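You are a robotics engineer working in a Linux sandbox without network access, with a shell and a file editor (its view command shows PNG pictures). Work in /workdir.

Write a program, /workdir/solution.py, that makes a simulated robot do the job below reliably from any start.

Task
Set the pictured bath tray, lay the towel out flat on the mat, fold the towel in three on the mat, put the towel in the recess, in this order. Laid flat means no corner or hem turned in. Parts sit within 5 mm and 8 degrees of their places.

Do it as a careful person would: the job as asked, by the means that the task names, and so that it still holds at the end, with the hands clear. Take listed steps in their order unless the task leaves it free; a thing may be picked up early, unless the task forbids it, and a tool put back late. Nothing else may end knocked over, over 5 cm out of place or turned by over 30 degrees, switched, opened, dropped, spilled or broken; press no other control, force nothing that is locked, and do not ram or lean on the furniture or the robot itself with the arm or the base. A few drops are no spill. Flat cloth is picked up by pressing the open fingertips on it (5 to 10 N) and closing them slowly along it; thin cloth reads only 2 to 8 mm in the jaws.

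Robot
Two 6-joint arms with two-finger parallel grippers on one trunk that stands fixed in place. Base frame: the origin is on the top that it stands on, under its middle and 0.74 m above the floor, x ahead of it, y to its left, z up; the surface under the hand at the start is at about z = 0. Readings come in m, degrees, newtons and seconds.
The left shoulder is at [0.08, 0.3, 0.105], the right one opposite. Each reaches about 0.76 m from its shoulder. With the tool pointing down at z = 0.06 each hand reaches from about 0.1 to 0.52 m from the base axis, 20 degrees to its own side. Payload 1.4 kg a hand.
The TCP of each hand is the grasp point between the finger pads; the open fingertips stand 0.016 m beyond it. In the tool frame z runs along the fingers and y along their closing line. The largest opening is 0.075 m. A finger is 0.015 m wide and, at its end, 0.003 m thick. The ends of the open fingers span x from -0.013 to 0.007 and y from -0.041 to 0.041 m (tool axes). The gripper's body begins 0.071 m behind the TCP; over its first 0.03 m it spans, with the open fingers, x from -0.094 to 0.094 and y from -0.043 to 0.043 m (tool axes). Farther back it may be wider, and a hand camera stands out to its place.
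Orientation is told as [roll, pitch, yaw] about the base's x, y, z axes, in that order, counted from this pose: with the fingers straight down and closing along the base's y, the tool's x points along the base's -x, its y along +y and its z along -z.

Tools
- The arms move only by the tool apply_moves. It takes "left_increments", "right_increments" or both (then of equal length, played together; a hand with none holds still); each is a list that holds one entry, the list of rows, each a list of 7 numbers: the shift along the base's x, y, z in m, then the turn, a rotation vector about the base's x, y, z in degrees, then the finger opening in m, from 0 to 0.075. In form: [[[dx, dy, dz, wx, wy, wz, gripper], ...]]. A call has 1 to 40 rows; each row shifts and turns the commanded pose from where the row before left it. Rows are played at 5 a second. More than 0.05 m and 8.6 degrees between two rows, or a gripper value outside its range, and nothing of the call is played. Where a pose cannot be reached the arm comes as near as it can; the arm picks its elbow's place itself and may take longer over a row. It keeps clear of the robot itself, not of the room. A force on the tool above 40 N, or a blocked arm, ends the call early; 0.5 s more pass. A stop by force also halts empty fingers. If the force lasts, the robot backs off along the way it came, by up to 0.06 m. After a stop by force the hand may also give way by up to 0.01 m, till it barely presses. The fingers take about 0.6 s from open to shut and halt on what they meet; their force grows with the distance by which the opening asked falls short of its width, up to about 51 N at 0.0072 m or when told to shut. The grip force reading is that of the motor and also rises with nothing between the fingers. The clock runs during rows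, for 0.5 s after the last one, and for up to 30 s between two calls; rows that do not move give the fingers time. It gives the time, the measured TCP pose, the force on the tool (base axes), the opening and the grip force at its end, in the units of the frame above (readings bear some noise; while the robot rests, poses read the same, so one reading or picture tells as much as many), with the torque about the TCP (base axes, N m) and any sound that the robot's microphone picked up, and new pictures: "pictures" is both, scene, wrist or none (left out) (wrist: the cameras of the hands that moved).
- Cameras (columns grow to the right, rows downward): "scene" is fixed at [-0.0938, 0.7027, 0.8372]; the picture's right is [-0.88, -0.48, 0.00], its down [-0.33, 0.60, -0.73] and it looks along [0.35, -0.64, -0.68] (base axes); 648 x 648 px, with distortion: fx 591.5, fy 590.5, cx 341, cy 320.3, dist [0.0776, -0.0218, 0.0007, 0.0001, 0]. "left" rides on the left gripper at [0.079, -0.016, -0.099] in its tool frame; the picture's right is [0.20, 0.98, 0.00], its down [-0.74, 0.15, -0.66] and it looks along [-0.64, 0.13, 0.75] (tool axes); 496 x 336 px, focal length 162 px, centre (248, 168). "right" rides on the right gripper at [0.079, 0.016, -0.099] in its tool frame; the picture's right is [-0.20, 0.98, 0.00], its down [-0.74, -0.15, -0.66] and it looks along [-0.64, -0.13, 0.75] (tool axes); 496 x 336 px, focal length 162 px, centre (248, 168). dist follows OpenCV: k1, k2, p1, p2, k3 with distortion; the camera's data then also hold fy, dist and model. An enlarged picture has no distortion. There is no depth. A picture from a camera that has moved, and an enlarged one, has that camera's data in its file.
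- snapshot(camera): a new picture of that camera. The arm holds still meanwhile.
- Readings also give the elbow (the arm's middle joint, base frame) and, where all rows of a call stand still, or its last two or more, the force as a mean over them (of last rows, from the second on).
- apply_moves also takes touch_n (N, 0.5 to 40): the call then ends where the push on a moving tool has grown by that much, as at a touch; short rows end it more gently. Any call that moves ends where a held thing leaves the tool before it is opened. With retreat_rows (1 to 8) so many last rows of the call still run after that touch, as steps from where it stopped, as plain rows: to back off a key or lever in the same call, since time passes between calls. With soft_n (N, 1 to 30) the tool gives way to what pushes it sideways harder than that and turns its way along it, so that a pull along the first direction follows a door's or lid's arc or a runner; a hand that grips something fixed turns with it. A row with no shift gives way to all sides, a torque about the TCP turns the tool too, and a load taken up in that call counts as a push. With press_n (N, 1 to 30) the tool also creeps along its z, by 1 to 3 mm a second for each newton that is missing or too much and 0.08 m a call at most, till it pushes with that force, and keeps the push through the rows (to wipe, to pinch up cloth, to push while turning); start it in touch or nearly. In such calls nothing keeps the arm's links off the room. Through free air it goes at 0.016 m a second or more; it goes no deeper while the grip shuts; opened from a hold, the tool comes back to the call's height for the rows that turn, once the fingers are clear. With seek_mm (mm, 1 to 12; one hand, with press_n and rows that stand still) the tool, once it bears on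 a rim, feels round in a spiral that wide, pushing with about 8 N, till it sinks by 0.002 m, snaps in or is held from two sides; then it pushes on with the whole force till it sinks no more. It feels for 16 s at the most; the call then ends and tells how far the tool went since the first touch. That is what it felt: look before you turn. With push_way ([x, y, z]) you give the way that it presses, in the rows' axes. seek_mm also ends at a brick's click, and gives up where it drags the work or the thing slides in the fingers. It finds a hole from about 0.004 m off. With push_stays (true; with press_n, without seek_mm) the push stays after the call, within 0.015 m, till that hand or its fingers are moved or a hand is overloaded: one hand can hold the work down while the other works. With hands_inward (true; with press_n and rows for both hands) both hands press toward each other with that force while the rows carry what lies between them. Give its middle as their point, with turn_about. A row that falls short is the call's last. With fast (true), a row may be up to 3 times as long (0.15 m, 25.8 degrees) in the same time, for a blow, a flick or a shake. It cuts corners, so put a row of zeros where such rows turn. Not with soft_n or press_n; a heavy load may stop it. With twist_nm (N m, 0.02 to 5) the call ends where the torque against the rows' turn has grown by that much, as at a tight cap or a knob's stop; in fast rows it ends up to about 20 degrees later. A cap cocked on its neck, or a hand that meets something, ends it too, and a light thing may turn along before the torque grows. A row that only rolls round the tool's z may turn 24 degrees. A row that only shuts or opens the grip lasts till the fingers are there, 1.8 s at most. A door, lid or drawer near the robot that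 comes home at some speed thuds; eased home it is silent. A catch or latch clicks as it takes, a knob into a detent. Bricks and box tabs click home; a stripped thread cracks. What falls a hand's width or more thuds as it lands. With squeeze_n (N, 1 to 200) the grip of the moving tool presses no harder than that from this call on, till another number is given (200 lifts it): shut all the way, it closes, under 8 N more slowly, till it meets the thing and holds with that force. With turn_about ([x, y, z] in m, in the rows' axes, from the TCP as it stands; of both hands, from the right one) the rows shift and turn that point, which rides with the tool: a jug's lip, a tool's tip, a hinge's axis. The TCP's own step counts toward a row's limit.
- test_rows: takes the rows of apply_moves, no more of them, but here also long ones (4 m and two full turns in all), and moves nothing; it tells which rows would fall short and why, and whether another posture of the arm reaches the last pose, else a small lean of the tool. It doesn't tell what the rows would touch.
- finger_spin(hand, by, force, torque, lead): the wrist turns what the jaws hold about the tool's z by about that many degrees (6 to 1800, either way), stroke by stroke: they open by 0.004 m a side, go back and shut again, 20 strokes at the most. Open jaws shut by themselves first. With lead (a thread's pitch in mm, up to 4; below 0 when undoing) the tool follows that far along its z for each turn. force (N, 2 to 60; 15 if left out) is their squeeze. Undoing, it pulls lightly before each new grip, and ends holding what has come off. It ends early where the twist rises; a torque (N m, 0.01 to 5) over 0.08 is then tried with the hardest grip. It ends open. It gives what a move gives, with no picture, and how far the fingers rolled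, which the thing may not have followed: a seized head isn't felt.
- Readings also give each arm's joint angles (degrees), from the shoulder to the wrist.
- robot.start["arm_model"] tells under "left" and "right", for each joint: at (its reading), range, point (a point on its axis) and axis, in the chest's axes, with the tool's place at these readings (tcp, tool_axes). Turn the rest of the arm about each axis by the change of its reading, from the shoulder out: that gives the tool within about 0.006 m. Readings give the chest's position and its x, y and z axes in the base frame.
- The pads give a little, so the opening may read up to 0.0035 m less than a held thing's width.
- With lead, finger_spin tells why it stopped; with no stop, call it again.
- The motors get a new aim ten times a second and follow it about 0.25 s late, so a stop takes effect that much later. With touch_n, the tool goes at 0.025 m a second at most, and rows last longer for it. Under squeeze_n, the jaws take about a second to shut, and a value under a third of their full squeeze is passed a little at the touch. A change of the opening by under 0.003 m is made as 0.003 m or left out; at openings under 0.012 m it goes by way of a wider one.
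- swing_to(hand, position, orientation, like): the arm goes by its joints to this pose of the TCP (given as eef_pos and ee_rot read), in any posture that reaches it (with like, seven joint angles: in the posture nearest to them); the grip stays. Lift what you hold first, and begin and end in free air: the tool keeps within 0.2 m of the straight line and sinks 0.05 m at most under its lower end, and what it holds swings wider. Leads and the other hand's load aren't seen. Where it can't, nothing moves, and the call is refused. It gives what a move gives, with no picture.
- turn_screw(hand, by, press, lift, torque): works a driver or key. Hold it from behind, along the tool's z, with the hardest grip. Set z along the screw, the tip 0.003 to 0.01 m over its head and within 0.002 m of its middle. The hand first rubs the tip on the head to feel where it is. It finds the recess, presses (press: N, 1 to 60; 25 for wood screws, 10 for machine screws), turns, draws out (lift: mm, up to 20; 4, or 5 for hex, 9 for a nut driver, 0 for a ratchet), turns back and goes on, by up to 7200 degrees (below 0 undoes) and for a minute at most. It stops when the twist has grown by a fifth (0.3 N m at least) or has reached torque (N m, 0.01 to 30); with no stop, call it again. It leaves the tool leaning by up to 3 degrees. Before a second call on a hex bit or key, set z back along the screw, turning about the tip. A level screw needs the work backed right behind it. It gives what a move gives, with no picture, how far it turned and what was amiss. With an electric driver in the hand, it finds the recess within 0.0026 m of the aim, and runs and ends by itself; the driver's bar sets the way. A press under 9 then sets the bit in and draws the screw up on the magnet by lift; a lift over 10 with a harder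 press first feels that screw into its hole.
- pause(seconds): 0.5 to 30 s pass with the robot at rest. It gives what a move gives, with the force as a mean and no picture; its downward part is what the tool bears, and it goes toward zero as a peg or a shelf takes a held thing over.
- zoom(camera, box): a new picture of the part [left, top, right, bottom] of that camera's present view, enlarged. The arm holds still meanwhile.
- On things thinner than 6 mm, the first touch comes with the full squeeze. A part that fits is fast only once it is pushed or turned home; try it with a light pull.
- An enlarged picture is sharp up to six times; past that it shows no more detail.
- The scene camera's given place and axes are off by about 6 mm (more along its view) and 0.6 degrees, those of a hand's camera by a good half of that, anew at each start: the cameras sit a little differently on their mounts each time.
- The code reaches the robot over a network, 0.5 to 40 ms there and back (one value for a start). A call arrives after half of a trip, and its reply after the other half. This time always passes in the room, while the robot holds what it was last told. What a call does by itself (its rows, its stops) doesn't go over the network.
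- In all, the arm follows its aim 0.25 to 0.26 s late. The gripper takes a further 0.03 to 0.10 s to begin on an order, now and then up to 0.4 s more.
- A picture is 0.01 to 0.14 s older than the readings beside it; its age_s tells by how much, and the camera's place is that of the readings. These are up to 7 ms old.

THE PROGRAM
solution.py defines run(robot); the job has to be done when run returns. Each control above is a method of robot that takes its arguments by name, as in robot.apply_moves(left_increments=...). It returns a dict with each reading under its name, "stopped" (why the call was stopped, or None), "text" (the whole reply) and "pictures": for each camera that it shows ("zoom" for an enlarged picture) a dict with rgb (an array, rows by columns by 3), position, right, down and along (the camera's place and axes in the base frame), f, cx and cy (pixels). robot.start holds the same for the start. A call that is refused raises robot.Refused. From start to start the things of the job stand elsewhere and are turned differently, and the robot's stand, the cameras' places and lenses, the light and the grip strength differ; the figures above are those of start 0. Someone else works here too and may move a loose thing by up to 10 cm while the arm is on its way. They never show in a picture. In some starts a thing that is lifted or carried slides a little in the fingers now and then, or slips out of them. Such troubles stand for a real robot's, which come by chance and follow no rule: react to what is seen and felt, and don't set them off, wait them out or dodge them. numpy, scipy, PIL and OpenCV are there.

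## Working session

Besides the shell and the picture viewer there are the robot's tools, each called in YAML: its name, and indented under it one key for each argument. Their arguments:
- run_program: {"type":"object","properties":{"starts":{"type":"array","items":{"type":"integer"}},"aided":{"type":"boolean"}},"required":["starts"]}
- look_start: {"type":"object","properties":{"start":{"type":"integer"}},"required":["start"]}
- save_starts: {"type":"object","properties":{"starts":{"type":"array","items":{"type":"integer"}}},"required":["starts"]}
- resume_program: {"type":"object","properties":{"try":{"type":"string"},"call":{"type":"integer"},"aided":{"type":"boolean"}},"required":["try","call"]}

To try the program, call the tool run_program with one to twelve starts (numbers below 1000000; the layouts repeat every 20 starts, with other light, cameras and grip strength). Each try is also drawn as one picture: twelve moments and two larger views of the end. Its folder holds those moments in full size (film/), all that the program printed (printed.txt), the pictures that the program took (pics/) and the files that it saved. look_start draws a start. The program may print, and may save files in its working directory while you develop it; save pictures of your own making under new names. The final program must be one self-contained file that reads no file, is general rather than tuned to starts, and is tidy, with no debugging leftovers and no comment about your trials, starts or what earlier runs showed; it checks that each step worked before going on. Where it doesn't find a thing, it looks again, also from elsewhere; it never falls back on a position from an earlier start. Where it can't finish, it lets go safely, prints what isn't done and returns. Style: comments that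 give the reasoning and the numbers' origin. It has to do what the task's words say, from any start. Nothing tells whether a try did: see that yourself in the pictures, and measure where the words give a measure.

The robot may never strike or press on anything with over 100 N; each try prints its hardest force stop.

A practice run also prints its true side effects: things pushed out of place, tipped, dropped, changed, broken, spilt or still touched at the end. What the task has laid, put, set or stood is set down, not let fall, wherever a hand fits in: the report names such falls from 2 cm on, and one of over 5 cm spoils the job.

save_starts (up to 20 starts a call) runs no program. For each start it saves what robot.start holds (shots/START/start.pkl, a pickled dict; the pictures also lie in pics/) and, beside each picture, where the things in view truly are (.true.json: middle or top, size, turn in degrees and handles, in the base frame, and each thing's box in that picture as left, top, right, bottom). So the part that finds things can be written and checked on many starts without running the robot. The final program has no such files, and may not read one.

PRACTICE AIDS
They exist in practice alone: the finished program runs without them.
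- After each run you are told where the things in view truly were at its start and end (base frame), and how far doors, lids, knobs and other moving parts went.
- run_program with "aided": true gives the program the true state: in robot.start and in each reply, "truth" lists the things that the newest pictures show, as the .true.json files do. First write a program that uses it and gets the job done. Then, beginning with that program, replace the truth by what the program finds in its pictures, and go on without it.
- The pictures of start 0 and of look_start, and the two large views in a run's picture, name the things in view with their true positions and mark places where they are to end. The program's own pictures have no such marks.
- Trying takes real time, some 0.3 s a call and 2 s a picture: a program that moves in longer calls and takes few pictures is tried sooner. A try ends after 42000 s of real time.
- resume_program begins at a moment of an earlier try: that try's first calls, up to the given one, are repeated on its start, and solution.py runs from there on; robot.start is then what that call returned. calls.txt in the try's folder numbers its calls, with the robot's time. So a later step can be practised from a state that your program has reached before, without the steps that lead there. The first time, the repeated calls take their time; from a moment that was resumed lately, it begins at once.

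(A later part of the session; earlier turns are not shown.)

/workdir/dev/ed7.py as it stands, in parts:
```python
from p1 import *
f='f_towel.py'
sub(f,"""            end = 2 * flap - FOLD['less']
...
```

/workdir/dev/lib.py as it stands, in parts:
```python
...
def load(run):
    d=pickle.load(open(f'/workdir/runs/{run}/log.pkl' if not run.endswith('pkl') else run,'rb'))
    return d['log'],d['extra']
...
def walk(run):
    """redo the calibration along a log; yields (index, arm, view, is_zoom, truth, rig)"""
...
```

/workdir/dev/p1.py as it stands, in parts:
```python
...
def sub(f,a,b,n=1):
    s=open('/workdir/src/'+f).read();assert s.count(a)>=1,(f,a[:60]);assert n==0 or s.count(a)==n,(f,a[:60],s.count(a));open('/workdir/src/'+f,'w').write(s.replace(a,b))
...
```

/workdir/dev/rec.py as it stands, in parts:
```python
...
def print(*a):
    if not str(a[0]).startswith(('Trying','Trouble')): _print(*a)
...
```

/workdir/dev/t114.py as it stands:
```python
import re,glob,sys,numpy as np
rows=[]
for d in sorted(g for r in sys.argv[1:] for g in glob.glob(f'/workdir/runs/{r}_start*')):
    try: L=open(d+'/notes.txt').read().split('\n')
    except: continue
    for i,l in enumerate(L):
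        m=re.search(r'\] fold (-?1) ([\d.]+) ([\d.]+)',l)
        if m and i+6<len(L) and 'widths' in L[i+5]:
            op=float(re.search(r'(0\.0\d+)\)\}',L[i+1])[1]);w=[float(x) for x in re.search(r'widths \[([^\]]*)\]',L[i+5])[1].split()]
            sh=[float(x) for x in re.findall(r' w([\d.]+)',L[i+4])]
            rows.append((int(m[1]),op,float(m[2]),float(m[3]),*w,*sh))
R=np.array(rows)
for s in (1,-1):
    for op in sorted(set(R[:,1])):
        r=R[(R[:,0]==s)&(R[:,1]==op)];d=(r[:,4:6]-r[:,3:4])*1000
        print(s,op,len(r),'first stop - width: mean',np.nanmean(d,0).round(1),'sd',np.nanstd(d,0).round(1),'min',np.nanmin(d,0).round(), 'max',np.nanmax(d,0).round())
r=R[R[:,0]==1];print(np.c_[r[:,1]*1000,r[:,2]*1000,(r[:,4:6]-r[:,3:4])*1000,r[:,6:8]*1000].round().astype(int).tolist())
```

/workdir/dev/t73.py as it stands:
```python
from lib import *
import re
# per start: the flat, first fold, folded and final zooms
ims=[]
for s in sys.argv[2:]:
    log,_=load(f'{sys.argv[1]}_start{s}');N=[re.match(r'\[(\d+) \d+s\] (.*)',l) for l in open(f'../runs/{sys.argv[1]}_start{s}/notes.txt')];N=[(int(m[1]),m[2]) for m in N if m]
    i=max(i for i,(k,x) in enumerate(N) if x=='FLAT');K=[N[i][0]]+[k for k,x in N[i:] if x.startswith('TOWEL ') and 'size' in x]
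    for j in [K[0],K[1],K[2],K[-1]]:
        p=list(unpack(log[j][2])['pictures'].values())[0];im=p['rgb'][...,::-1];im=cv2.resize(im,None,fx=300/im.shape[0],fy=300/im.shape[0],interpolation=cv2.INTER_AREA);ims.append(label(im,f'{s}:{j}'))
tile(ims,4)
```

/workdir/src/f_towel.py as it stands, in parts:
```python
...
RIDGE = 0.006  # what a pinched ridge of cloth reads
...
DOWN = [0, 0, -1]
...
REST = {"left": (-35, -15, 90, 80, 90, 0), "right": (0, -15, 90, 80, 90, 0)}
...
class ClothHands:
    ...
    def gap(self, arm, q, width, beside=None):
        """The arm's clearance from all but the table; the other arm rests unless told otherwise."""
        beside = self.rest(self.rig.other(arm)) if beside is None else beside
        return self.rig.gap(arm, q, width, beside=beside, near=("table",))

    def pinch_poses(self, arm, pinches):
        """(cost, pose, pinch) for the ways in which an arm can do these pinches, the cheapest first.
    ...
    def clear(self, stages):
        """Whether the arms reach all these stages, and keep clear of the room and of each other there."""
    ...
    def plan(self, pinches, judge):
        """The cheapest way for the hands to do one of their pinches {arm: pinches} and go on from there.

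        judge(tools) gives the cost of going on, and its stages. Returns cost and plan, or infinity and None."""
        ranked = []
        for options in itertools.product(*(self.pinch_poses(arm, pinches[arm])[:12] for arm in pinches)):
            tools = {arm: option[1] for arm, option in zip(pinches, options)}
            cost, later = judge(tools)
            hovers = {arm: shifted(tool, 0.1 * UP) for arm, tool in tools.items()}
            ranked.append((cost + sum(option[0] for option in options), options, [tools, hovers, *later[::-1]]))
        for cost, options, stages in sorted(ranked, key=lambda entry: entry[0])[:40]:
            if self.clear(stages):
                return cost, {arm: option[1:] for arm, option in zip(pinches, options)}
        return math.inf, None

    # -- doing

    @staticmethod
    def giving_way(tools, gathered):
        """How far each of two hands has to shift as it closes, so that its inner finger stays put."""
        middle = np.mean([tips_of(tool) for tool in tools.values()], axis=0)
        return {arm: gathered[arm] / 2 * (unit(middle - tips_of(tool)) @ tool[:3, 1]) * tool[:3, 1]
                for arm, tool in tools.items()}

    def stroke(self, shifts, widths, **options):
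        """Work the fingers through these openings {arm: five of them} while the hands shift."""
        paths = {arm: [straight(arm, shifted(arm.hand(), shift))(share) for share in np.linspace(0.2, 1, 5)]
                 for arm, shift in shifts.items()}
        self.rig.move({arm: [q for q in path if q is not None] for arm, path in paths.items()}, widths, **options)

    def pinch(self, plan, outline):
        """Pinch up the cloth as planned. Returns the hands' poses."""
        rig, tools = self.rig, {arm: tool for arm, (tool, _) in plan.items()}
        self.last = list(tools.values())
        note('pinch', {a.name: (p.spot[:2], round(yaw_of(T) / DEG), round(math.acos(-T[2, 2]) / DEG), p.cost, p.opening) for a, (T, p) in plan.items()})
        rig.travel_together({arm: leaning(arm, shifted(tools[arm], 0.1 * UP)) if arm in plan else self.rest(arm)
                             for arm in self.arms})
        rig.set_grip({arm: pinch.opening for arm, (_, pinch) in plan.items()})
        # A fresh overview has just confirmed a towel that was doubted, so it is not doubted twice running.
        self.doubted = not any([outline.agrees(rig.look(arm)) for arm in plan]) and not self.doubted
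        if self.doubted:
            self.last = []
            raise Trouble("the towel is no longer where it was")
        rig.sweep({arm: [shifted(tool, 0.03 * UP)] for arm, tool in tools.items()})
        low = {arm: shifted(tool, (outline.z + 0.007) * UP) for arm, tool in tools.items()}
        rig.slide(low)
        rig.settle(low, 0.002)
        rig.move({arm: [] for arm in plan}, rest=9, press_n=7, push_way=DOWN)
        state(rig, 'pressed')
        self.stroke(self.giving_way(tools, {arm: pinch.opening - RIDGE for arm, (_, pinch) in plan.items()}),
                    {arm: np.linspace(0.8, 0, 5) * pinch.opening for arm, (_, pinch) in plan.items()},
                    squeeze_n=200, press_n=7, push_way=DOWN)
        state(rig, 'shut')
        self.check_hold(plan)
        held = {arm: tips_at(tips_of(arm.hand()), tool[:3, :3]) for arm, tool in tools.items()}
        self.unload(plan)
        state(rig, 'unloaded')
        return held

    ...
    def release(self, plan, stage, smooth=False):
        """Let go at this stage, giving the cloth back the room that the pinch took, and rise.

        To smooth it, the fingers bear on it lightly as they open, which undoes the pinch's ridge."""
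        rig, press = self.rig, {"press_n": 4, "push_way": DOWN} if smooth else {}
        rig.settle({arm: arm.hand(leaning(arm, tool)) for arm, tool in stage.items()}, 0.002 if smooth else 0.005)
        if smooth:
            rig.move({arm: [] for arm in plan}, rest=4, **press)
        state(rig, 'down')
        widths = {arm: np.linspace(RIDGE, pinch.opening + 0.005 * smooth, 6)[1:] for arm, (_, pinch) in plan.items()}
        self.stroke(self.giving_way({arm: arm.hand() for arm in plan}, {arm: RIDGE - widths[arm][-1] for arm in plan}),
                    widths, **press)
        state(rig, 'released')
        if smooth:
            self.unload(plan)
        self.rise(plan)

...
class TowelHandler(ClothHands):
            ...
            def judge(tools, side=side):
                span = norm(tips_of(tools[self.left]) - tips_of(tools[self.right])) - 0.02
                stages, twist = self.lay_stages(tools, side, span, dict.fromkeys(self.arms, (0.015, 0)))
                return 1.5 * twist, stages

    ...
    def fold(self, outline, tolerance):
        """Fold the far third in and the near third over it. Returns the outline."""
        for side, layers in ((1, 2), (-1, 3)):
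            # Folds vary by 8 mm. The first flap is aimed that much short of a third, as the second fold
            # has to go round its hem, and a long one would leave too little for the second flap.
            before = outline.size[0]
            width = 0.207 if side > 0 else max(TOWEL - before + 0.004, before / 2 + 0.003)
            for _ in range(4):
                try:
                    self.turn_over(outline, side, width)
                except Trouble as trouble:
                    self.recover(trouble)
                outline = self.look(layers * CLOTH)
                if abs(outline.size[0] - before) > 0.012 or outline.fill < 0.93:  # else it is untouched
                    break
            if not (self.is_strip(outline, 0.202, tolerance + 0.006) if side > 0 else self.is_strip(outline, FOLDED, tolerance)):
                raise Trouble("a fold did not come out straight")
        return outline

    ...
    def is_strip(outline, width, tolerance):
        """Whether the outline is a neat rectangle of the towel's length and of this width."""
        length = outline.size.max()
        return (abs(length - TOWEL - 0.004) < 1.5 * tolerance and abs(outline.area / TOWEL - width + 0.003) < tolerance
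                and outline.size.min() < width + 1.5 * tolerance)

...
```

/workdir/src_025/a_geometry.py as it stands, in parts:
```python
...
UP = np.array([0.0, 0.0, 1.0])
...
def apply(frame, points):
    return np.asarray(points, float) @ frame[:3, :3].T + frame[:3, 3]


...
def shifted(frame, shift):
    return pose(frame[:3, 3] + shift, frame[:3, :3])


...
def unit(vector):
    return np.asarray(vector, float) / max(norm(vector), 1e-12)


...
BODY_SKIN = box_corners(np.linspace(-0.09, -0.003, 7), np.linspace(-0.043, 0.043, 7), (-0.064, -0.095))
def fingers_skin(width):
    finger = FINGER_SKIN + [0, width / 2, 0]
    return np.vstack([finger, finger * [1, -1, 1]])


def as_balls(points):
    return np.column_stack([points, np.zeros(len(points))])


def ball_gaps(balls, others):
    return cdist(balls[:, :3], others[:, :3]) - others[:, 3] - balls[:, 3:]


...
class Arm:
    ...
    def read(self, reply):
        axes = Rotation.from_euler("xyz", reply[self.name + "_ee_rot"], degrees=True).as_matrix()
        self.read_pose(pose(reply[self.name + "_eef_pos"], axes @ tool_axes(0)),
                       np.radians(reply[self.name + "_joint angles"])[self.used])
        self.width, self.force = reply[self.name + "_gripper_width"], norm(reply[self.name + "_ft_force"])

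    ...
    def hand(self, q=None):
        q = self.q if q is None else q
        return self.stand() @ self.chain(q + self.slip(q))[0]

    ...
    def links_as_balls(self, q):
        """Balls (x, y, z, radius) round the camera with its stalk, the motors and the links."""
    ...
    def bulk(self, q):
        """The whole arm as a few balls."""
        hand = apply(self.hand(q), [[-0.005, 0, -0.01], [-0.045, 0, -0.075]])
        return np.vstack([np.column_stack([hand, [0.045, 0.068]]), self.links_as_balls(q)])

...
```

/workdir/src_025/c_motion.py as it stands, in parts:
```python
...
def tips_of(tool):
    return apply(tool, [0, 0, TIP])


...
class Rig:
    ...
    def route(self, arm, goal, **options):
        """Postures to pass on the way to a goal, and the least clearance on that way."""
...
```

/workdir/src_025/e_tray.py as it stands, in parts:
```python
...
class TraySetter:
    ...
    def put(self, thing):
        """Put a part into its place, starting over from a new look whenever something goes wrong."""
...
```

```bash
cd /workdir/dev; cat > t118.py <<'EOF'
from lib import *
import lib
lib.note=lambda *a:None
log,_=load('027_start78')
for k,arm,v,z,truth,rig in walk('027_start78'):
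    if k>=176: break
def to_other(arm):
    other=rig.other(arm);tool=arm.hand();pts=np.vstack([as_balls(apply(tool,fingers_skin(arm.width))),as_balls(apply(tool,BODY_SKIN)),arm.links_as_balls(arm.q)])
    g=ball_gaps(pts,other.bulk(other.q));i,j=np.unravel_index(g.argmin(),g.shape);return round(g.min(),3),i-len(pts),j
for k in list(range(178,197)):
    rep=log[k][2]
    if 'left_ee_rot' not in rep: continue
    for a in rig.arms:a.read(rep)
    print(k,to_other(rig.left),to_other(rig.right),log[k][2]['stopped'] and 'STOP', 'would meet' in rep['text'])
for a in rig.arms:
    s,l=rig.route(a,np.radians(REST[a.name]));print(a.name,len(s),l,rig.gap(a,a.q))
EOF
python3 t118.py; cd ../runs; grep -l "other arm" 02[0-7]*/notes.txt | while read f; do echo $f $(grep -c "other arm" $f); done
```

```text
178 (np.float64(0.049), np.int64(-2), np.int64(7)) (np.float64(0.049), np.int64(-9), np.int64(14)) None False
179 (np.float64(0.044), np.int64(-2), np.int64(7)) (np.float64(0.044), np.int64(-9), np.int64(14)) None False
180 (np.float64(0.049), np.int64(-2), np.int64(7)) (np.float64(0.049), np.int64(-9), np.int64(14)) None False
181 (np.float64(0.051), np.int64(-2), np.int64(7)) (np.float64(0.051), np.int64(-9), np.int64(14)) None False
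182 (np.float64(0.029), np.int64(-1), np.int64(7)) (np.float64(0.029), np.int64(-9), np.int64(15)) None False
183 (np.float64(0.03), np.int64(-10), np.int64(7)) (np.float64(0.03), np.int64(-9), np.int64(6)) None False
184 (np.float64(0.016), np.int64(-2), np.int64(7)) (np.float64(0.016), np.int64(-9), np.int64(14)) STOP False
185 (np.float64(0.015), np.int64(-2), np.int64(7)) (np.float64(0.015), np.int64(-9), np.int64(14)) None False
186 (np.float64(0.015), np.int64(-2), np.int64(7)) (np.float64(0.015), np.int64(-9), np.int64(14)) None False
187 (np.float64(0.019), np.int64(-2), np.int64(15)) (np.float64(0.019), np.int64(-1), np.int64(14)) None False
188 (np.float64(0.025), np.int64(-13), np.int64(7)) (np.float64(0.021), np.int64(-9), np.int64(1)) None False
189 (np.float64(0.027), np.int64(-13), np.int64(7)) (np.float64(0.023), np.int64(-9), np.int64(1)) None False
190 (np.float64(0.02), np.int64(-12), np.int64(7)) (np.float64(0.015), np.int64(-9), np.int64(1)) None False
191 (np.float64(0.002), np.int64(-10), np.int64(7)) (np.float64(0.002), np.int64(-9), np.int64(6)) None True
192 (np.float64(0.003), np.int64(-10), np.int64(7)) (np.float64(0.003), np.int64(-9), np.int64(6)) None True
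193 (np.float64(0.003), np.int64(-10), np.int64(7)) (np.float64(0.003), np.int64(-9), np.int64(6)) None True
194 (np.float64(0.003), np.int64(-10), np.int64(7)) (np.float64(0.003), np.int64(-9), np.int64(6)) None True
195 (np.float64(0.003), np.int64(-10), np.int64(7)) (np.float64(0.003), np.int64(-9), np.int64(6)) None True
196 (np.float64(0.003), np.int64(-10), np.int64(7)) (np.float64(0.003), np.int64(-9), np.int64(6)) None True
left 2 0.0 -0.019287257077192192
right 3 0.0 -0.019287257077192192
021_start35/notes.txt 3
025_start75/notes.txt 6
025_start81/notes.txt 1
026_start78/notes.txt 8
027_start78/notes.txt 64
027_start82/notes.txt 16
```

```bash
cd /workdir/runs; for r in 021_start35 025_start75 025_start81 026_start78 027_start82; do echo "## $r"; grep -E "other arm|\] pinch|TOWEL |TROUBLE" $r/notes.txt | grep -B2 -A1 "other arm" | cut -c1-200 | uniq -f 3 | head -14; done
```

```text
## 021_start35
[282 423s] pinch {'left': (array([0.263, 0.275]), 26, 0, 0.0, 0.034), 'right': (array([0.273, 0.129]), 4, 8, 0.0, 0.034)}
[294 445s] TROUBLE the fingers have no hold on the towel
[297 449s] CUT [('left', 'row 3: the arm would meet the other arm; short by 0.027 m')]
[298 450s] CUT [('left', 'row 1: the arm would meet the other arm; short by 0.009 m')]
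[299 450s] CUT [('left', 'row 1: the arm would meet the other arm; short by 0.01 m')]
[312 473s] TOWEL True 3 False 0.718 size [0.292 0.272] fill 0.786 blunt 0.0019 short 0.16 at [0.391 0.176] 1 | open 0.75 top 0.024 (240,305,3) (533,314,3) (537,39,18) (302,210,8)
## 025_start75
[355 625s] TOWEL True 1 True 0.671 size [0.293 0.219] fill 0.912 blunt 0.0043 short 0.201 at [0.33  0.216] 2 | open 0.67 top 0.033 (192,320,4) (449,330,3) (474,182,12) (201,193,9)
[355 625s] pinch {'left': (array([0.217, 0.129]), 73, 0, 0.0, 0.048), 'right': (array([0.445, 0.128]), -266, 36, 0.0, 0.048)}
[368 646s] CUT [('right', 'row 6: the arm would meet the other arm; short by 0.007 m')]
[369 647s] CUT [('right', 'row 1: the arm would meet the other arm; short by 0.02 m')]
[370 648s] CUT [('right', 'row 1: the arm would meet the other arm; short by 0.024 m')]
[370 648s] TROUBLE a move was cut short
[374 652s] CUT [('left', 'row 1: the arm would meet the other arm; short by 0.011 m')]
[375 653s] CUT [('left', 'row 1: the arm would meet the other arm; short by 0.008 m')]
[376 654s] CUT [('left', 'row 1: the arm would meet the other arm; short by 0.011 m')]
[383 666s] TOWEL True 1 True 0.703 size [0.316 0.221] fill 0.879 blunt 0.0036 short 0.198 at [0.318 0.207] 2 | open 0.71 top 0.026 (157,293,4) (452,320,3) (476,173,8) (191,176,9)
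## 025_start81
[438 653s] TOWEL True 1 True 0.335 size [0.104 0.302] fill 0.927 blunt 0.0039 short 0.085 at [0.296 0.12 ] 3 | open 0.36 top 0.035 (328,258,33) (262,262,29) (260,-28,11) (325,-27,22)
[438 653s] pinch {'left': (array([0.289, 0.259]), 3, 12, 0.0, 0.045), 'right': (array([ 0.302, -0.013]), 27, 12, 0.5, 0.045)}
[451 676s] CUT [('left', 'row 21: the arm would meet the other arm; short by 0.014 m')]
[462 695s] TOWEL True 1 True 0.322 size [0.296 0.102] fill 0.927 blunt 0.0054 short 0.085 at [ 0.292 -0.133] -1 | open 0.35 top 0.034 (433,-167,27) (439,-90,23) (147,-88,19) (149,-154,22)
## 026_start78
[95 182s] TOWEL True 1 True 0.633 size [0.262 0.254] fill 0.828 blunt 0.0474 short 0.216 at [0.382 0.133] -6 | open 0.64 top 0.033 (266,256,3) (523,193,3) (500,-5,3) (276,118,9)
[95 182s] pinch {'left': (array([0.284, 0.051]), 65, 0, 0.0, 0.048), 'right': (array([0.47 , 0.019]), 53, 20, 0.0, 0.048)}
[107 200s] CUT [('left', 'row 1: the arm would meet the other arm; short by 0.008 m')]
[109 202s] CUT [('left', 'row 2: the arm would meet the other arm; short by 0.017 m')]
[110 203s] CUT [('left', 'row 2: the arm would meet the other arm; short by 0.013 m')]
[111 204s] CUT [('left', 'row 2: the arm would meet the other arm; short by 0.01 m')]
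[111 204s] TROUBLE a move was cut short
[115 208s] CUT [('left', 'row 1: the arm would meet the other arm; short by 0.012 m')]
[116 209s] CUT [('left', 'row 1: the arm would meet the other arm; short by 0.024 m')]
[117 210s] CUT [('left', 'row 1: the arm would meet the other arm; short by 0.023 m')]
[119 212s] CUT [('right', 'row 1: the arm would meet the other arm; short by 0.013 m')]
[125 222s] TOWEL True 1 True 0.635 size [0.27  0.258] fill 0.794 blunt 0.0414 short 0.2 at [0.385 0.115] -2 | open 0.64 top 0.038 (252,228,3) (525,194,3) (512,-18,3) (278,96,8)
## 027_start82
[98 189s] TOWEL True 1 True 0.442 size [0.175 0.359] fill 0.613 blunt 0.0288 short 0.156 at [0.273 0.091] 3 | open 0.46 top 0.034 (225,270,3) (360,98,11) (198,-92,3) (198,112,3)
[98 189s] pinch {'left': (array([0.33 , 0.084]), -28, 0, 0.0, 0.048), 'right': (array([ 0.212, -0.06 ]), 4, 0, 0.5, 0.048)}
[109 207s] TROUBLE a move was stopped in row 1 (left hand): the arm was blocked (arm near the other arm); the commanded pose is now the measured one
[112 210s] CUT [('left', 'row 2: the arm would meet the other arm; short by 0.026 m')]
[113 211s] CUT [('left', 'row 1: the arm would meet the other arm; short by 0.009 m')]
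[117 215s] CUT [('right', 'row 2: the arm would meet the other arm; short by 0.026 m')]
[118 216s] CUT [('right', 'row 1: the arm would meet the other arm; short by 0.01 m')]
[120 218s] CUT [('right', 'row 1: the arm would meet the other arm; short by 0.015 m')]
[121 218s] CUT [('right', 'row 1: the arm would meet the other arm; short by 0.018 m')]
[122 219s] CUT [('right', 'row 1: the arm would meet the other arm; short by 0.016 m')]
[122 219s] TROUBLE a move was cut short
[125 222s] CUT [('left', 'row 2: the arm would meet the other arm; short by 0.005 m')]
[126 223s] CUT [('left', 'row 2: the arm would meet the other arm; short by 0.025 m')]
[127 224s] CUT [('left', 'row 2: the arm would meet the other arm; short by 0.018 m')]
```

```bash
cd /workdir/dev; python3 t57.py 027 89 82 92 85 88 | fold -w 3000
```

```text
## 89: <23: 0.25/0.26 148x230 b9 @488,519,-23> <45: 0.36/0.38 151x302 b18 @454,126,-16> LAY-1(s276F h145 r172) <75: 0.34/0.36 135x326 b9 @231,172,8> LAY-1(s301F h145 r172) <104: 0.34/0.36 121x350 b46 @234,167,-2> LAY1(s221F h13 r16) <140: 0.28/0.31 119x338 b1597 @474,219,18> <161: 0.30/0.32 132x346 b36 @408,467,6> !a move was stopped in row 3 (left hand): t! <174: 0.31/0.32 130x350 b39 @410,468,7> <197: 0.36/0.38 137x369 b10 @431,182,22> !fingers have no hold on towel! <218: 0.37/0.38 137x371 b11 @436,187,21> <237: 0.34/0.36 151x344 b6 @405,460,7> <263: 0.34/0.38 138x353 b15 @433,177,34> LAY1(s232F h13 r16) <301: 0.68/0.72 240x305 b2 @449,181,-15> LAY-1(s196T h145 r172) <331: 0.89/0.89 270x307 b3 @302,165,-7> TOW1 <357: 0.97/0.99 297x295 b3 @356,169,1> FLAT@684 FOLD1 w[206 211] w[208 207] w[206 207] <391: 0.69/0.71 210x300 b2 @331,165,1> FOLD-1 w[111 102] w[1   102] <419: 0.35/0.37 110x300 b6 @378,165,4> FOLDED@770
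## 82: <22: 0.25/0.25 138x226 b39 @398,354,1> <46: 0.40/0.43 177x278 b17 @451,65,-10> LAY-1(s271F h145 r172) <77: 0.43/0.45 189x353 b34 @267,92,-1> !fingers have no hold on towel! <98: 0.44/0.46 175x359 b29 @273,91,3> !a move was stopped in row 1 (left hand): t! !a move was cut short! <136: 0.44/0.46 166x353 b23 @271,90,2> <155: 0.45/0.46 162x379 b19 @335,363,-8> <180: 0.41/0.46 160x380 b94 @438,97,36> LAY1(s157F h115 r16) <216: 0.59/0.61 328x231 b4 @420,56,21> LAY1(s169F h115 r148) <248: 0.57/0.58 300x238 b6 @414,54,25> LAY1(s196F h145 r148) <279: 0.69/0.7 289x281 b4 @421,51,21> LAY-1(s217F h145 r172) <308: 0.84/0.84 290x299 b4 @266,65,-16> LAY1(s23T h175 r172) <338: 0.96/0.97 293x298 b5 @373,79,0> FLAT@596 FOLD1 w[202 162] <366: 0.62/0.63 191x300 b3 @330,82,-7> FOLD-1 w[1   088] <391: 0.33/0.35 108x303 b6 @356,75,-6> FOLDED@666 <405: 0.32/0.34 105x297 b5 @360,98,-5> carry <432: 0.31/0.32 302x110 b14 @351,-184,3>
## 92: <25: 0.34/0.37 189x268 b206 @431,361,-14> <50: 0.72/0.74 290x278 b50 @447,97,-30> LAY-1(s172F h145 r148) <80: 0.84/0.85 288x293 b8 @329,76,3> TOW1 <104: 0.91/0.91 302x289 b6 @361,78,4> TOW-1 <128: 0.95/0.96 295x295 b6 @337,68,1> LAY-1(s185F h145 r16) <158: 0.80/0.81 277x292 b10 @315,81,5> !fingers have no hold on towel! <176: 0.84/0.83 277x291 b12 @315,82,4> <194: 0.93/0.93 289x302 b4 @342,340,40> <220: 0.96/0.99 292x299 b3 @425,109,-19> LAY-1(s201T h145 r16) <252: 0.92/0.93 295x303 b11 @311,88,1> LAY1(s202T h145 r172) <286: 0.97/0.99 299x296 b4 @381,87,2> TOW-1 <308: 1.00/1.0 297x297 b3 @350,82,1> FLAT@527 FOLD1 w[208 203] w[208 206] w[207 204] <339: 0.68/0.7 207x300 b4 @326,77,3> FOLD-1 w[106 101] w[1   099] <367: 0.34/0.36 104x304 b7 @363,78,3> FOLDED@601 <382: 0.34/0.36 105x299 b7 @364,110,5> carry <407: 0.33/0.35 299x101 b5 @366,-186,2>
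## 85: <25: 0.24/0.26 146x207 b18 @488,348,4> <46: 0.44/0.46 180x310 b7 @440,67,34> LAY-1(s283F h145 r172) <76: 0.44/0.46 191x337 b104 @240,85,7> LAY1(s221F h145 r148) <105: 0.95/0.95 295x297 b3 @374,68,-1> TOW-1 <124: 0.99/0.99 297x299 b4 @349,74,1> TOW1 <153: 0.99/1.0 297x298 b6 @372,68,2> TOW-1 <175: 0.99/0.99 299x300 b3 @350,66,0> FLAT@315 FOLD1 w[197 198] <202: 0.68/0.67 203x303 b3 @325,61,0> FOLD-1 w[102 101] w[1   097] <232: 0.34/0.35 103x304 b4 @360,67,0> FOLDED@384 <247: 0.33/0.35 103x297 b4 @364,88,3> carry <272: 0.32/0.34 300x102 b3 @357,-191,-3>
## 88: <22: 0.36/0.36 195x251 b39 @396,442,7> <42: 0.80/0.81 299x293 b5 @418,121,-29> LAY-1(s224T h145 r16) <71: 0.88/0.88 264x306 b5 @310,81,2> TOW1 <97: 0.84/0.86 273x294 b6 @376,90,3> TOW-1 <118: 0.94/0.95 294x302 b2 @331,87,2> !fingers have no hold on towel! <139: 0.92/0.93 294x300 b3 @331,87,3> TOW1 <164: 0.94/0.94 294x294 b3 @371,86,10> TOW-1 <183: 0.98/0.99 298x299 b3 @337,74,0> FLAT@320 FOLD1 w[207 203] <209: 0.68/0.7 206x301 b4 @305,72,-3> FOLD-1 w[1   108] w[099 098] <236: 0.34/0.36 104x302 b6 @344,69,-3> FOLDED@386 <251: 0.35/0.37 106x303 b6 @344,104,-5> carry <279: 0.32/0.35 300x103 b6 @364,-190,2>
```

```bash
cd /workdir/dev; grep -h "TROUBLE" ../runs/027_start89/notes.txt | cut -c1-200; cat ../runs/02[0-7]*/notes.txt | grep -o "row [0-9]*: [a-z' ]*" | sed 's/row [0-9]*: //' | sort | uniq -c; python3 t73.py 027 82 83 85 87 88 90 91 92 94 96; python3 t114.py 027 | tail -30
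```

```text
[168 350s] TROUBLE a move was stopped in row 3 (left hand): the held thing left the tool; the commanded pose is now the measured one
[208 422s] TROUBLE the fingers have no hold on the towel
      2 joint 
      2 the arm can't take that pose from this posture
     96 the arm would meet the other arm
     17 the arm would meet the robot's body
1 0.048 11 first stop - width: mean [-2.7 -6.8] sd [ 4.8 14. ] min [-13. -45.] max [ 3. 11.]
-1 0.048 11 first stop - width: mean [-3.1 -5.3] sd [5.1 6.7] min [-12. -20.] max [6. 3.]
[[48, 293, -5, -45, 6, 5], [48, 296, 3, 11, 4, 3], [48, 299, -10, -9, 4, 4], [48, 304, -5, -3, 4, 4], [48, 298, 0, -4, 4, 4], [48, 297, -1, 4, 4, 4], [48, 295, 0, -15, 4, 5], [48, 295, -1, 1, 4, 4], [48, 297, 1, -4, 4, 4], [48, 300, 1, -12, 4, 4], [48, 302, -13, 1, 4, 4]]
```

View /workdir/v/s.png

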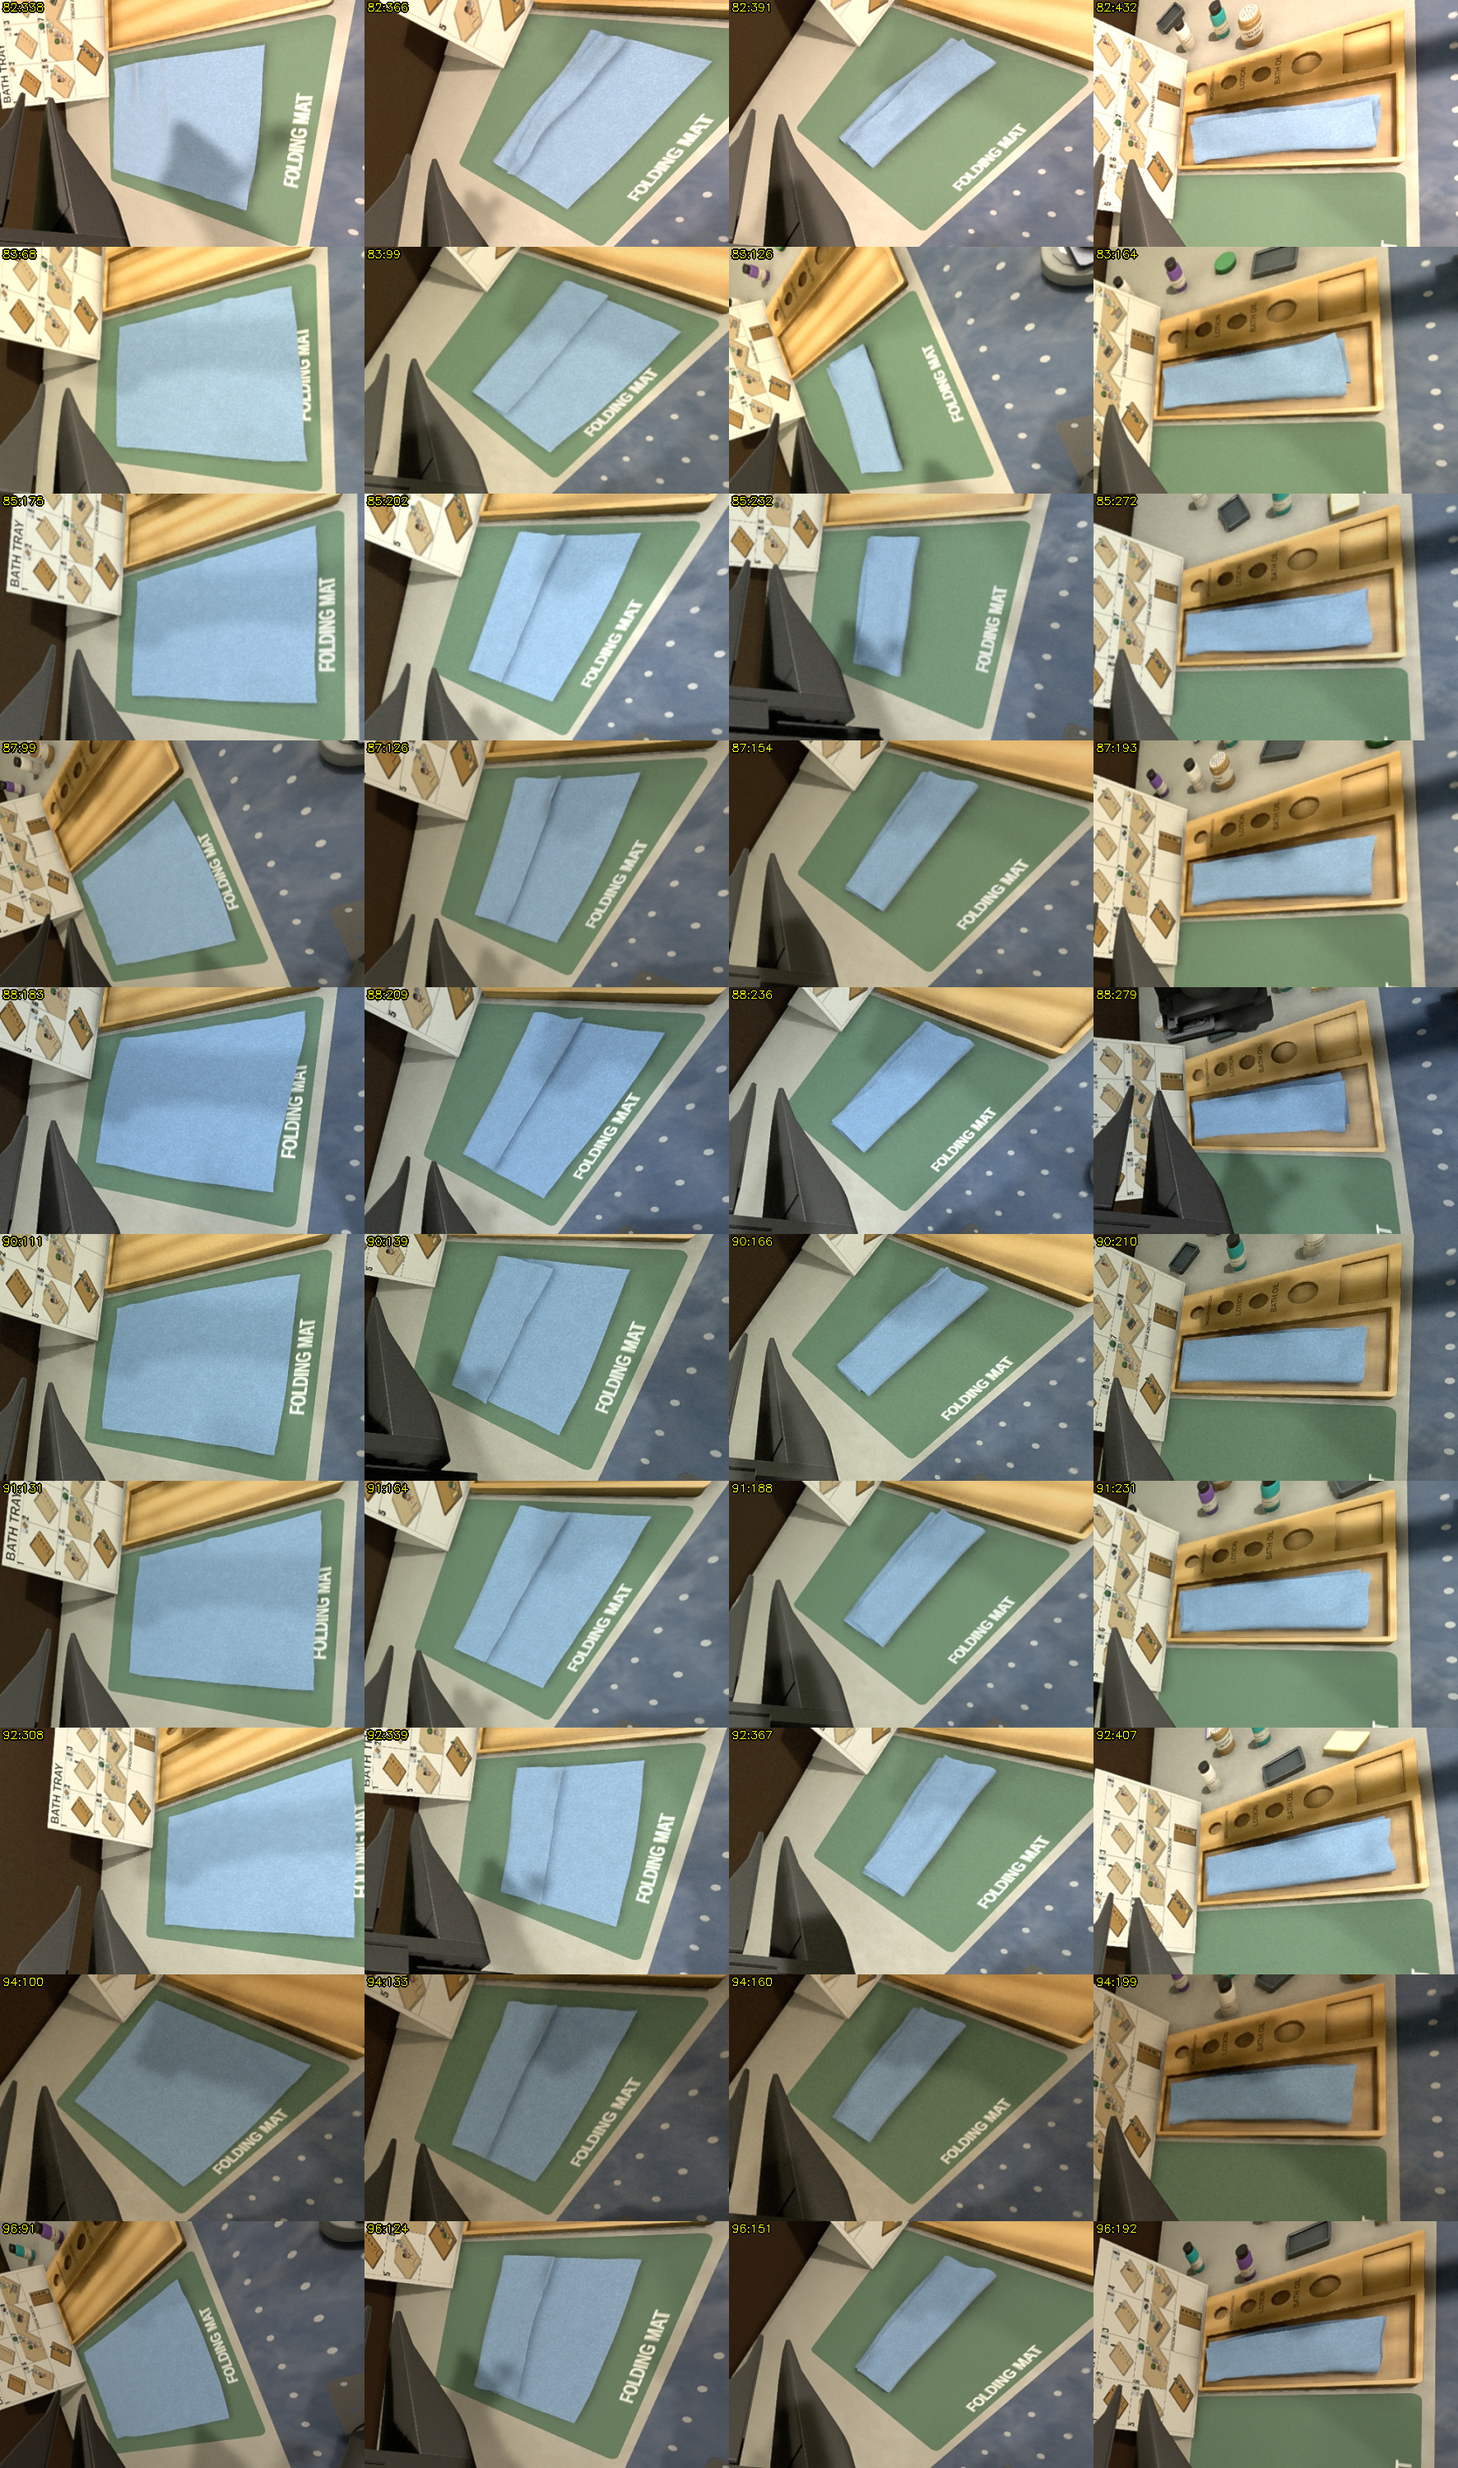

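```bash
cd /workdir; rm -rf src_027; cp -r src src_027; sed -n 1,94p src/a_geometry.py; cat dev/fake.py; cat runs/02[5-7]*/notes.txt | grep -A12 "\] fold 1" | grep "TOWEL " | awk '{print $7, $9, $10}' | sort | tr '\n' ';'
```

```text
import collections
import contextlib
import copy
import functools
import heapq
import itertools
import math
import re

import cv2
import numpy as np
from scipy import ndimage
from scipy.interpolate import make_interp_spline
from scipy.optimize import differential_evolution
from scipy.spatial.distance import cdist
from scipy.spatial.transform import Rotation

# Lengths are in metres and angles in radians unless a name or comment says degrees.
# A pose is a 4x4 matrix in the base frame.
DEG = math.pi / 180
UP = np.array([0.0, 0.0, 1.0])
FULL_OPEN = 0.075
PINCH = 0.034  # the opening from which the fingers gather a ridge of cloth
AJAR = 0.014  # nearly shut fingers hide least from the camera; below 0.012 they move slowly
TIP = 0.016  # the fingertips stand this far beyond the TCP


class Trouble(Exception):
    """A step could not be done; the text says which."""


class CutShort(Trouble):
    """The robot could not follow a move to its end, though nothing was in the way."""


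class OutOfReach(Trouble):
    """The hand has no way to take a part as it lies."""


def excused():
    """For steps of a recovery, which has to go on whether or not they work."""
    return contextlib.suppress(Trouble)


# ---------------------------------------------------------------- geometry

def rot(vector):
    return cv2.Rodrigues(np.asarray(vector, float))[0]


def rotvec(matrix):
    return Rotation.from_matrix(matrix).as_rotvec()


def pose(place, axes=None):
    result = np.eye(4)
    result[:3, 3] = place
    if axes is not None:
        result[:3, :3] = axes
    return result


def flat_pose(x, y, yaw, z=0.0):
    return pose([x, y, z], rot(yaw * UP))


def apply(frame, points):
    return np.asarray(points, float) @ frame[:3, :3].T + frame[:3, 3]


def inverse(frame):
    return pose(-frame[:3, :3].T @ frame[:3, 3], frame[:3, :3].T)


def nudged(frame, step):
    """The pose shifted by step[:3] and turned about its own origin by step[3:] (base axes)."""
    return pose(frame[:3, 3] + step[:3], rot(step[3:]) @ frame[:3, :3])


def shifted(frame, shift):
    return pose(frame[:3, 3] + shift, frame[:3, :3])


def between(start, end, share):
    turn = rotvec(end[:3, :3] @ start[:3, :3].T)
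    return nudged(start, share * np.r_[end[:3, 3] - start[:3, 3], turn])


def norm(vector):
    return float(np.linalg.norm(vector))


def unit(vector):
    return np.asarray(vector, float) / max(norm(vector), 1e-12)
from lib import *
class Refused(Exception): pass
class Fake:
    """kinematic stand-in: checks row limits and reach"""
    Refused=Refused
    def __init__(s,i):
        s.start=start(i);s.start['truth']=list(truth0(i).values());s.arms={h:Arm(h,s.start) for h in('left','right')};s.t=0
        s.cmd={h:a.chain(a.q)[0] for h,a in s.arms.items()}
    def reply(s,stop=None):
        r=dict(stopped=stop,text='',time_s=s.t,pictures={},truth=s.start['truth'])
        for h,a in s.arms.items():
            T=a.chain(a.q)[0];r[h+'_eef_pos']=T[:3,3];r[h+'_ee_rot']=Rotation.from_matrix(T[:3,:3]@tool_axes(0).T).as_euler('xyz',degrees=True)
            r[h+'_joint angles']=np.insert(np.degrees(a.q),2,0);r[h+'_gripper_width']=a.width;r[h+'_ft_force']=[0,0,0];r[h+'_grasp_force']=0
        return r
    def apply_moves(s,**kw):
        n=0
        for h,a in s.arms.items():
            for row in kw.get(h+'_increments',[[]])[0]:
                row=np.array(row)
                if norm(row[:3])>.05 or norm(row[3:6])>8.6 or not 0<=row[6]<=.075: raise Refused(f'row {row}')
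                s.cmd[h]=nudged(s.cmd[h],np.r_[row[:3],row[3:6]*DEG]);q=a.unchain(s.cmd[h])
                if q is None or (q<a.limits[:,0]).any() or (q>a.limits[:,1]).any(): print('UNREACHABLE',h,q if q is None else np.degrees(q));return s.reply('falls short')
                a.q=np.clip(a.q,q-a.lag,q+a.lag);a.width=max(row[6],.004)
            n=max(n,len(kw.get(h+'_increments',[[]])[0]))
        assert 1<=n<=40
        s.t+=.5+.2*n;return s.reply()
    def snapshot(s,camera):
        r=s.reply();r['pictures']={camera:s.start['pictures'][camera]};return r
    def zoom(s,camera,box):
        r=s.reply();r['pictures']={'zoom':s.start['pictures'][camera]};return r
    def pause(s,seconds): s.t+=seconds;return s.reply()
0.618 [0.191 0.3;0.621 [0.191 0.302];0.625 [0.193 0.296];0.631 [0.191 0.299];0.631 [0.192 0.303];0.635 [0.193 0.302];0.638 [0.193 0.301];0.638 [0.196 0.3;0.64 [0.194 0.302];0.64 [0.196 0.301];0.642 [0.192 0.306];0.644 [0.195 0.302];0.654 [0.196 0.301];0.661 [0.197 0.307];0.665 [0.202 0.305];0.666 [0.207 0.299];0.667 [0.204 0.299];0.671 [0.202 0.301];0.672 [0.205 0.3;0.672 [0.205 0.302];0.677 [0.203 0.303];0.678 [0.202 0.302];0.678 [0.202 0.304];0.678 [0.204 0.3;0.68 [0.207 0.3;0.681 [0.207 0.303];0.682 [0.205 0.301];0.682 [0.206 0.301];0.682 [0.207 0.302];0.683 [0.205 0.3;0.683 [0.205 0.301];0.684 [0.204 0.306];0.688 [0.21 0.3;0.962 [0.292 0.296];0.981 [0.294 0.297];
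```

```bash
cd /workdir/dev; cat > ed8.py <<'EOF'
from p1 import *
f='f_towel.py'
sub(f,'''self.is_strip(outline, 0.202, tolerance + 0.006)''','''self.is_strip(outline, 0.205, tolerance + 0.002)''')
sub(f,'''        judge(tools) gives the cost of going on, and its stages. Returns cost and plan, or infinity and None."""
        ranked = []
        for options in itertools.product(*(self.pinch_poses(arm, pinches[arm])[:12] for arm in pinches)):
            tools = {arm: option[1] for arm, option in zip(pinches, options)}
            cost, later = judge(tools)
            hovers = {arm: shifted(tool, 0.1 * UP) for arm, tool in tools.items()}
            ranked.append((cost + sum(option[0] for option in options), options, [tools, hovers, *later[::-1]]))
        for cost, options, stages in sorted(ranked, key=lambda entry: entry[0])[:40]:
            if self.clear(stages):
                return cost, {arm: option[1:] for arm, option in zip(pinches, options)}
        return math.inf, None

    # -- doing

    @staticmethod
    def giving_way(tools, gathered):
        """How far each of two hands has to shift as it closes, so that its inner finger stays put."""
        middle = np.mean([tips_of(tool) for tool in tools.values()], axis=0)
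        return {arm: gathered[arm] / 2 * (unit(middle - tips_of(tool)) @ tool[:3, 1]) * tool[:3, 1]
                for arm, tool in tools.items()}

''','''        judge(tools) gives the cost of going on from the shut hands' poses, and its stages.
        Returns cost and plan, or infinity and None."""
        ranked = []
        for options in itertools.product(*(self.pinch_poses(arm, pinches[arm])[:12] for arm in pinches)):
            plan = {arm: option[1:] for arm, option in zip(pinches, options)}
            tools = {arm: tool for arm, (tool, _) in plan.items()}
            shut = {arm: shifted(tools[arm], shift) for arm, shift in self.giving_way(plan, tools).items()}
            cost, later = judge(shut)
            hovers = [{arm: shifted(tool, 0.1 * UP) for arm, tool in stage.items()} for stage in (tools, shut)]
            ranked.append((cost + sum(option[0] for option in options), plan, [tools, *hovers, *later[::-1]]))
        for cost, plan, stages in sorted(ranked, key=lambda entry: entry[0])[:40]:
            if self.clear(stages):
                return cost, plan
        return math.inf, None

    @staticmethod
    def giving_way(plan, tools):
        """How far each of two hands in these poses has to shift as it closes, so that its inner finger stays put."""
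        middle = np.mean([tips_of(tool) for tool in tools.values()], axis=0)
        return {arm: (plan[arm][1].opening - RIDGE) / 2 * (unit(middle - tips_of(tool)) @ tool[:3, 1]) * tool[:3, 1]
                for arm, tool in tools.items()}

    # -- doing

''')
sub(f,'''        self.stroke(self.giving_way(tools, {arm: pinch.opening - RIDGE for arm, (_, pinch) in plan.items()}),
                    {arm: np.linspace(0.8, 0, 5) * pinch.opening for arm, (_, pinch) in plan.items()},
                    squeeze_n=200, press_n=7, push_way=DOWN)
''','''        widths = {arm: np.linspace(0.8, 0, 5) * pinch.opening for arm, (_, pinch) in plan.items()}
        self.stroke(self.giving_way(plan, tools), widths, squeeze_n=200, press_n=7, push_way=DOWN)
''')
sub(f,'''        self.stroke(self.giving_way({arm: arm.hand() for arm in plan}, {arm: RIDGE - widths[arm][-1] for arm in plan}),
                    widths, **press)
''','''        shifts = self.giving_way(plan, {arm: arm.hand() for arm in plan})
        self.stroke({arm: (RIDGE - widths[arm][-1]) / (plan[arm][1].opening - RIDGE) * shifts[arm] for arm in plan}, widths, **press)
''')
EOF
cat p1.py
```

```text
import re
def sub(f,a,b,n=1):
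    s=open('/workdir/src/'+f).read();assert s.count(a)>=1,(f,a[:60]);assert n==0 or s.count(a)==n,(f,a[:60],s.count(a));open('/workdir/src/'+f,'w').write(s.replace(a,b))
def cut(f,a,z,b):
    """replace from the start of a up to the start of z"""
    s=open('/workdir/src/'+f).read();i=s.index(a);j=s.index(z,i) if z else len(s);open('/workdir/src/'+f,'w').write(s[:i]+b+s[j:])
```

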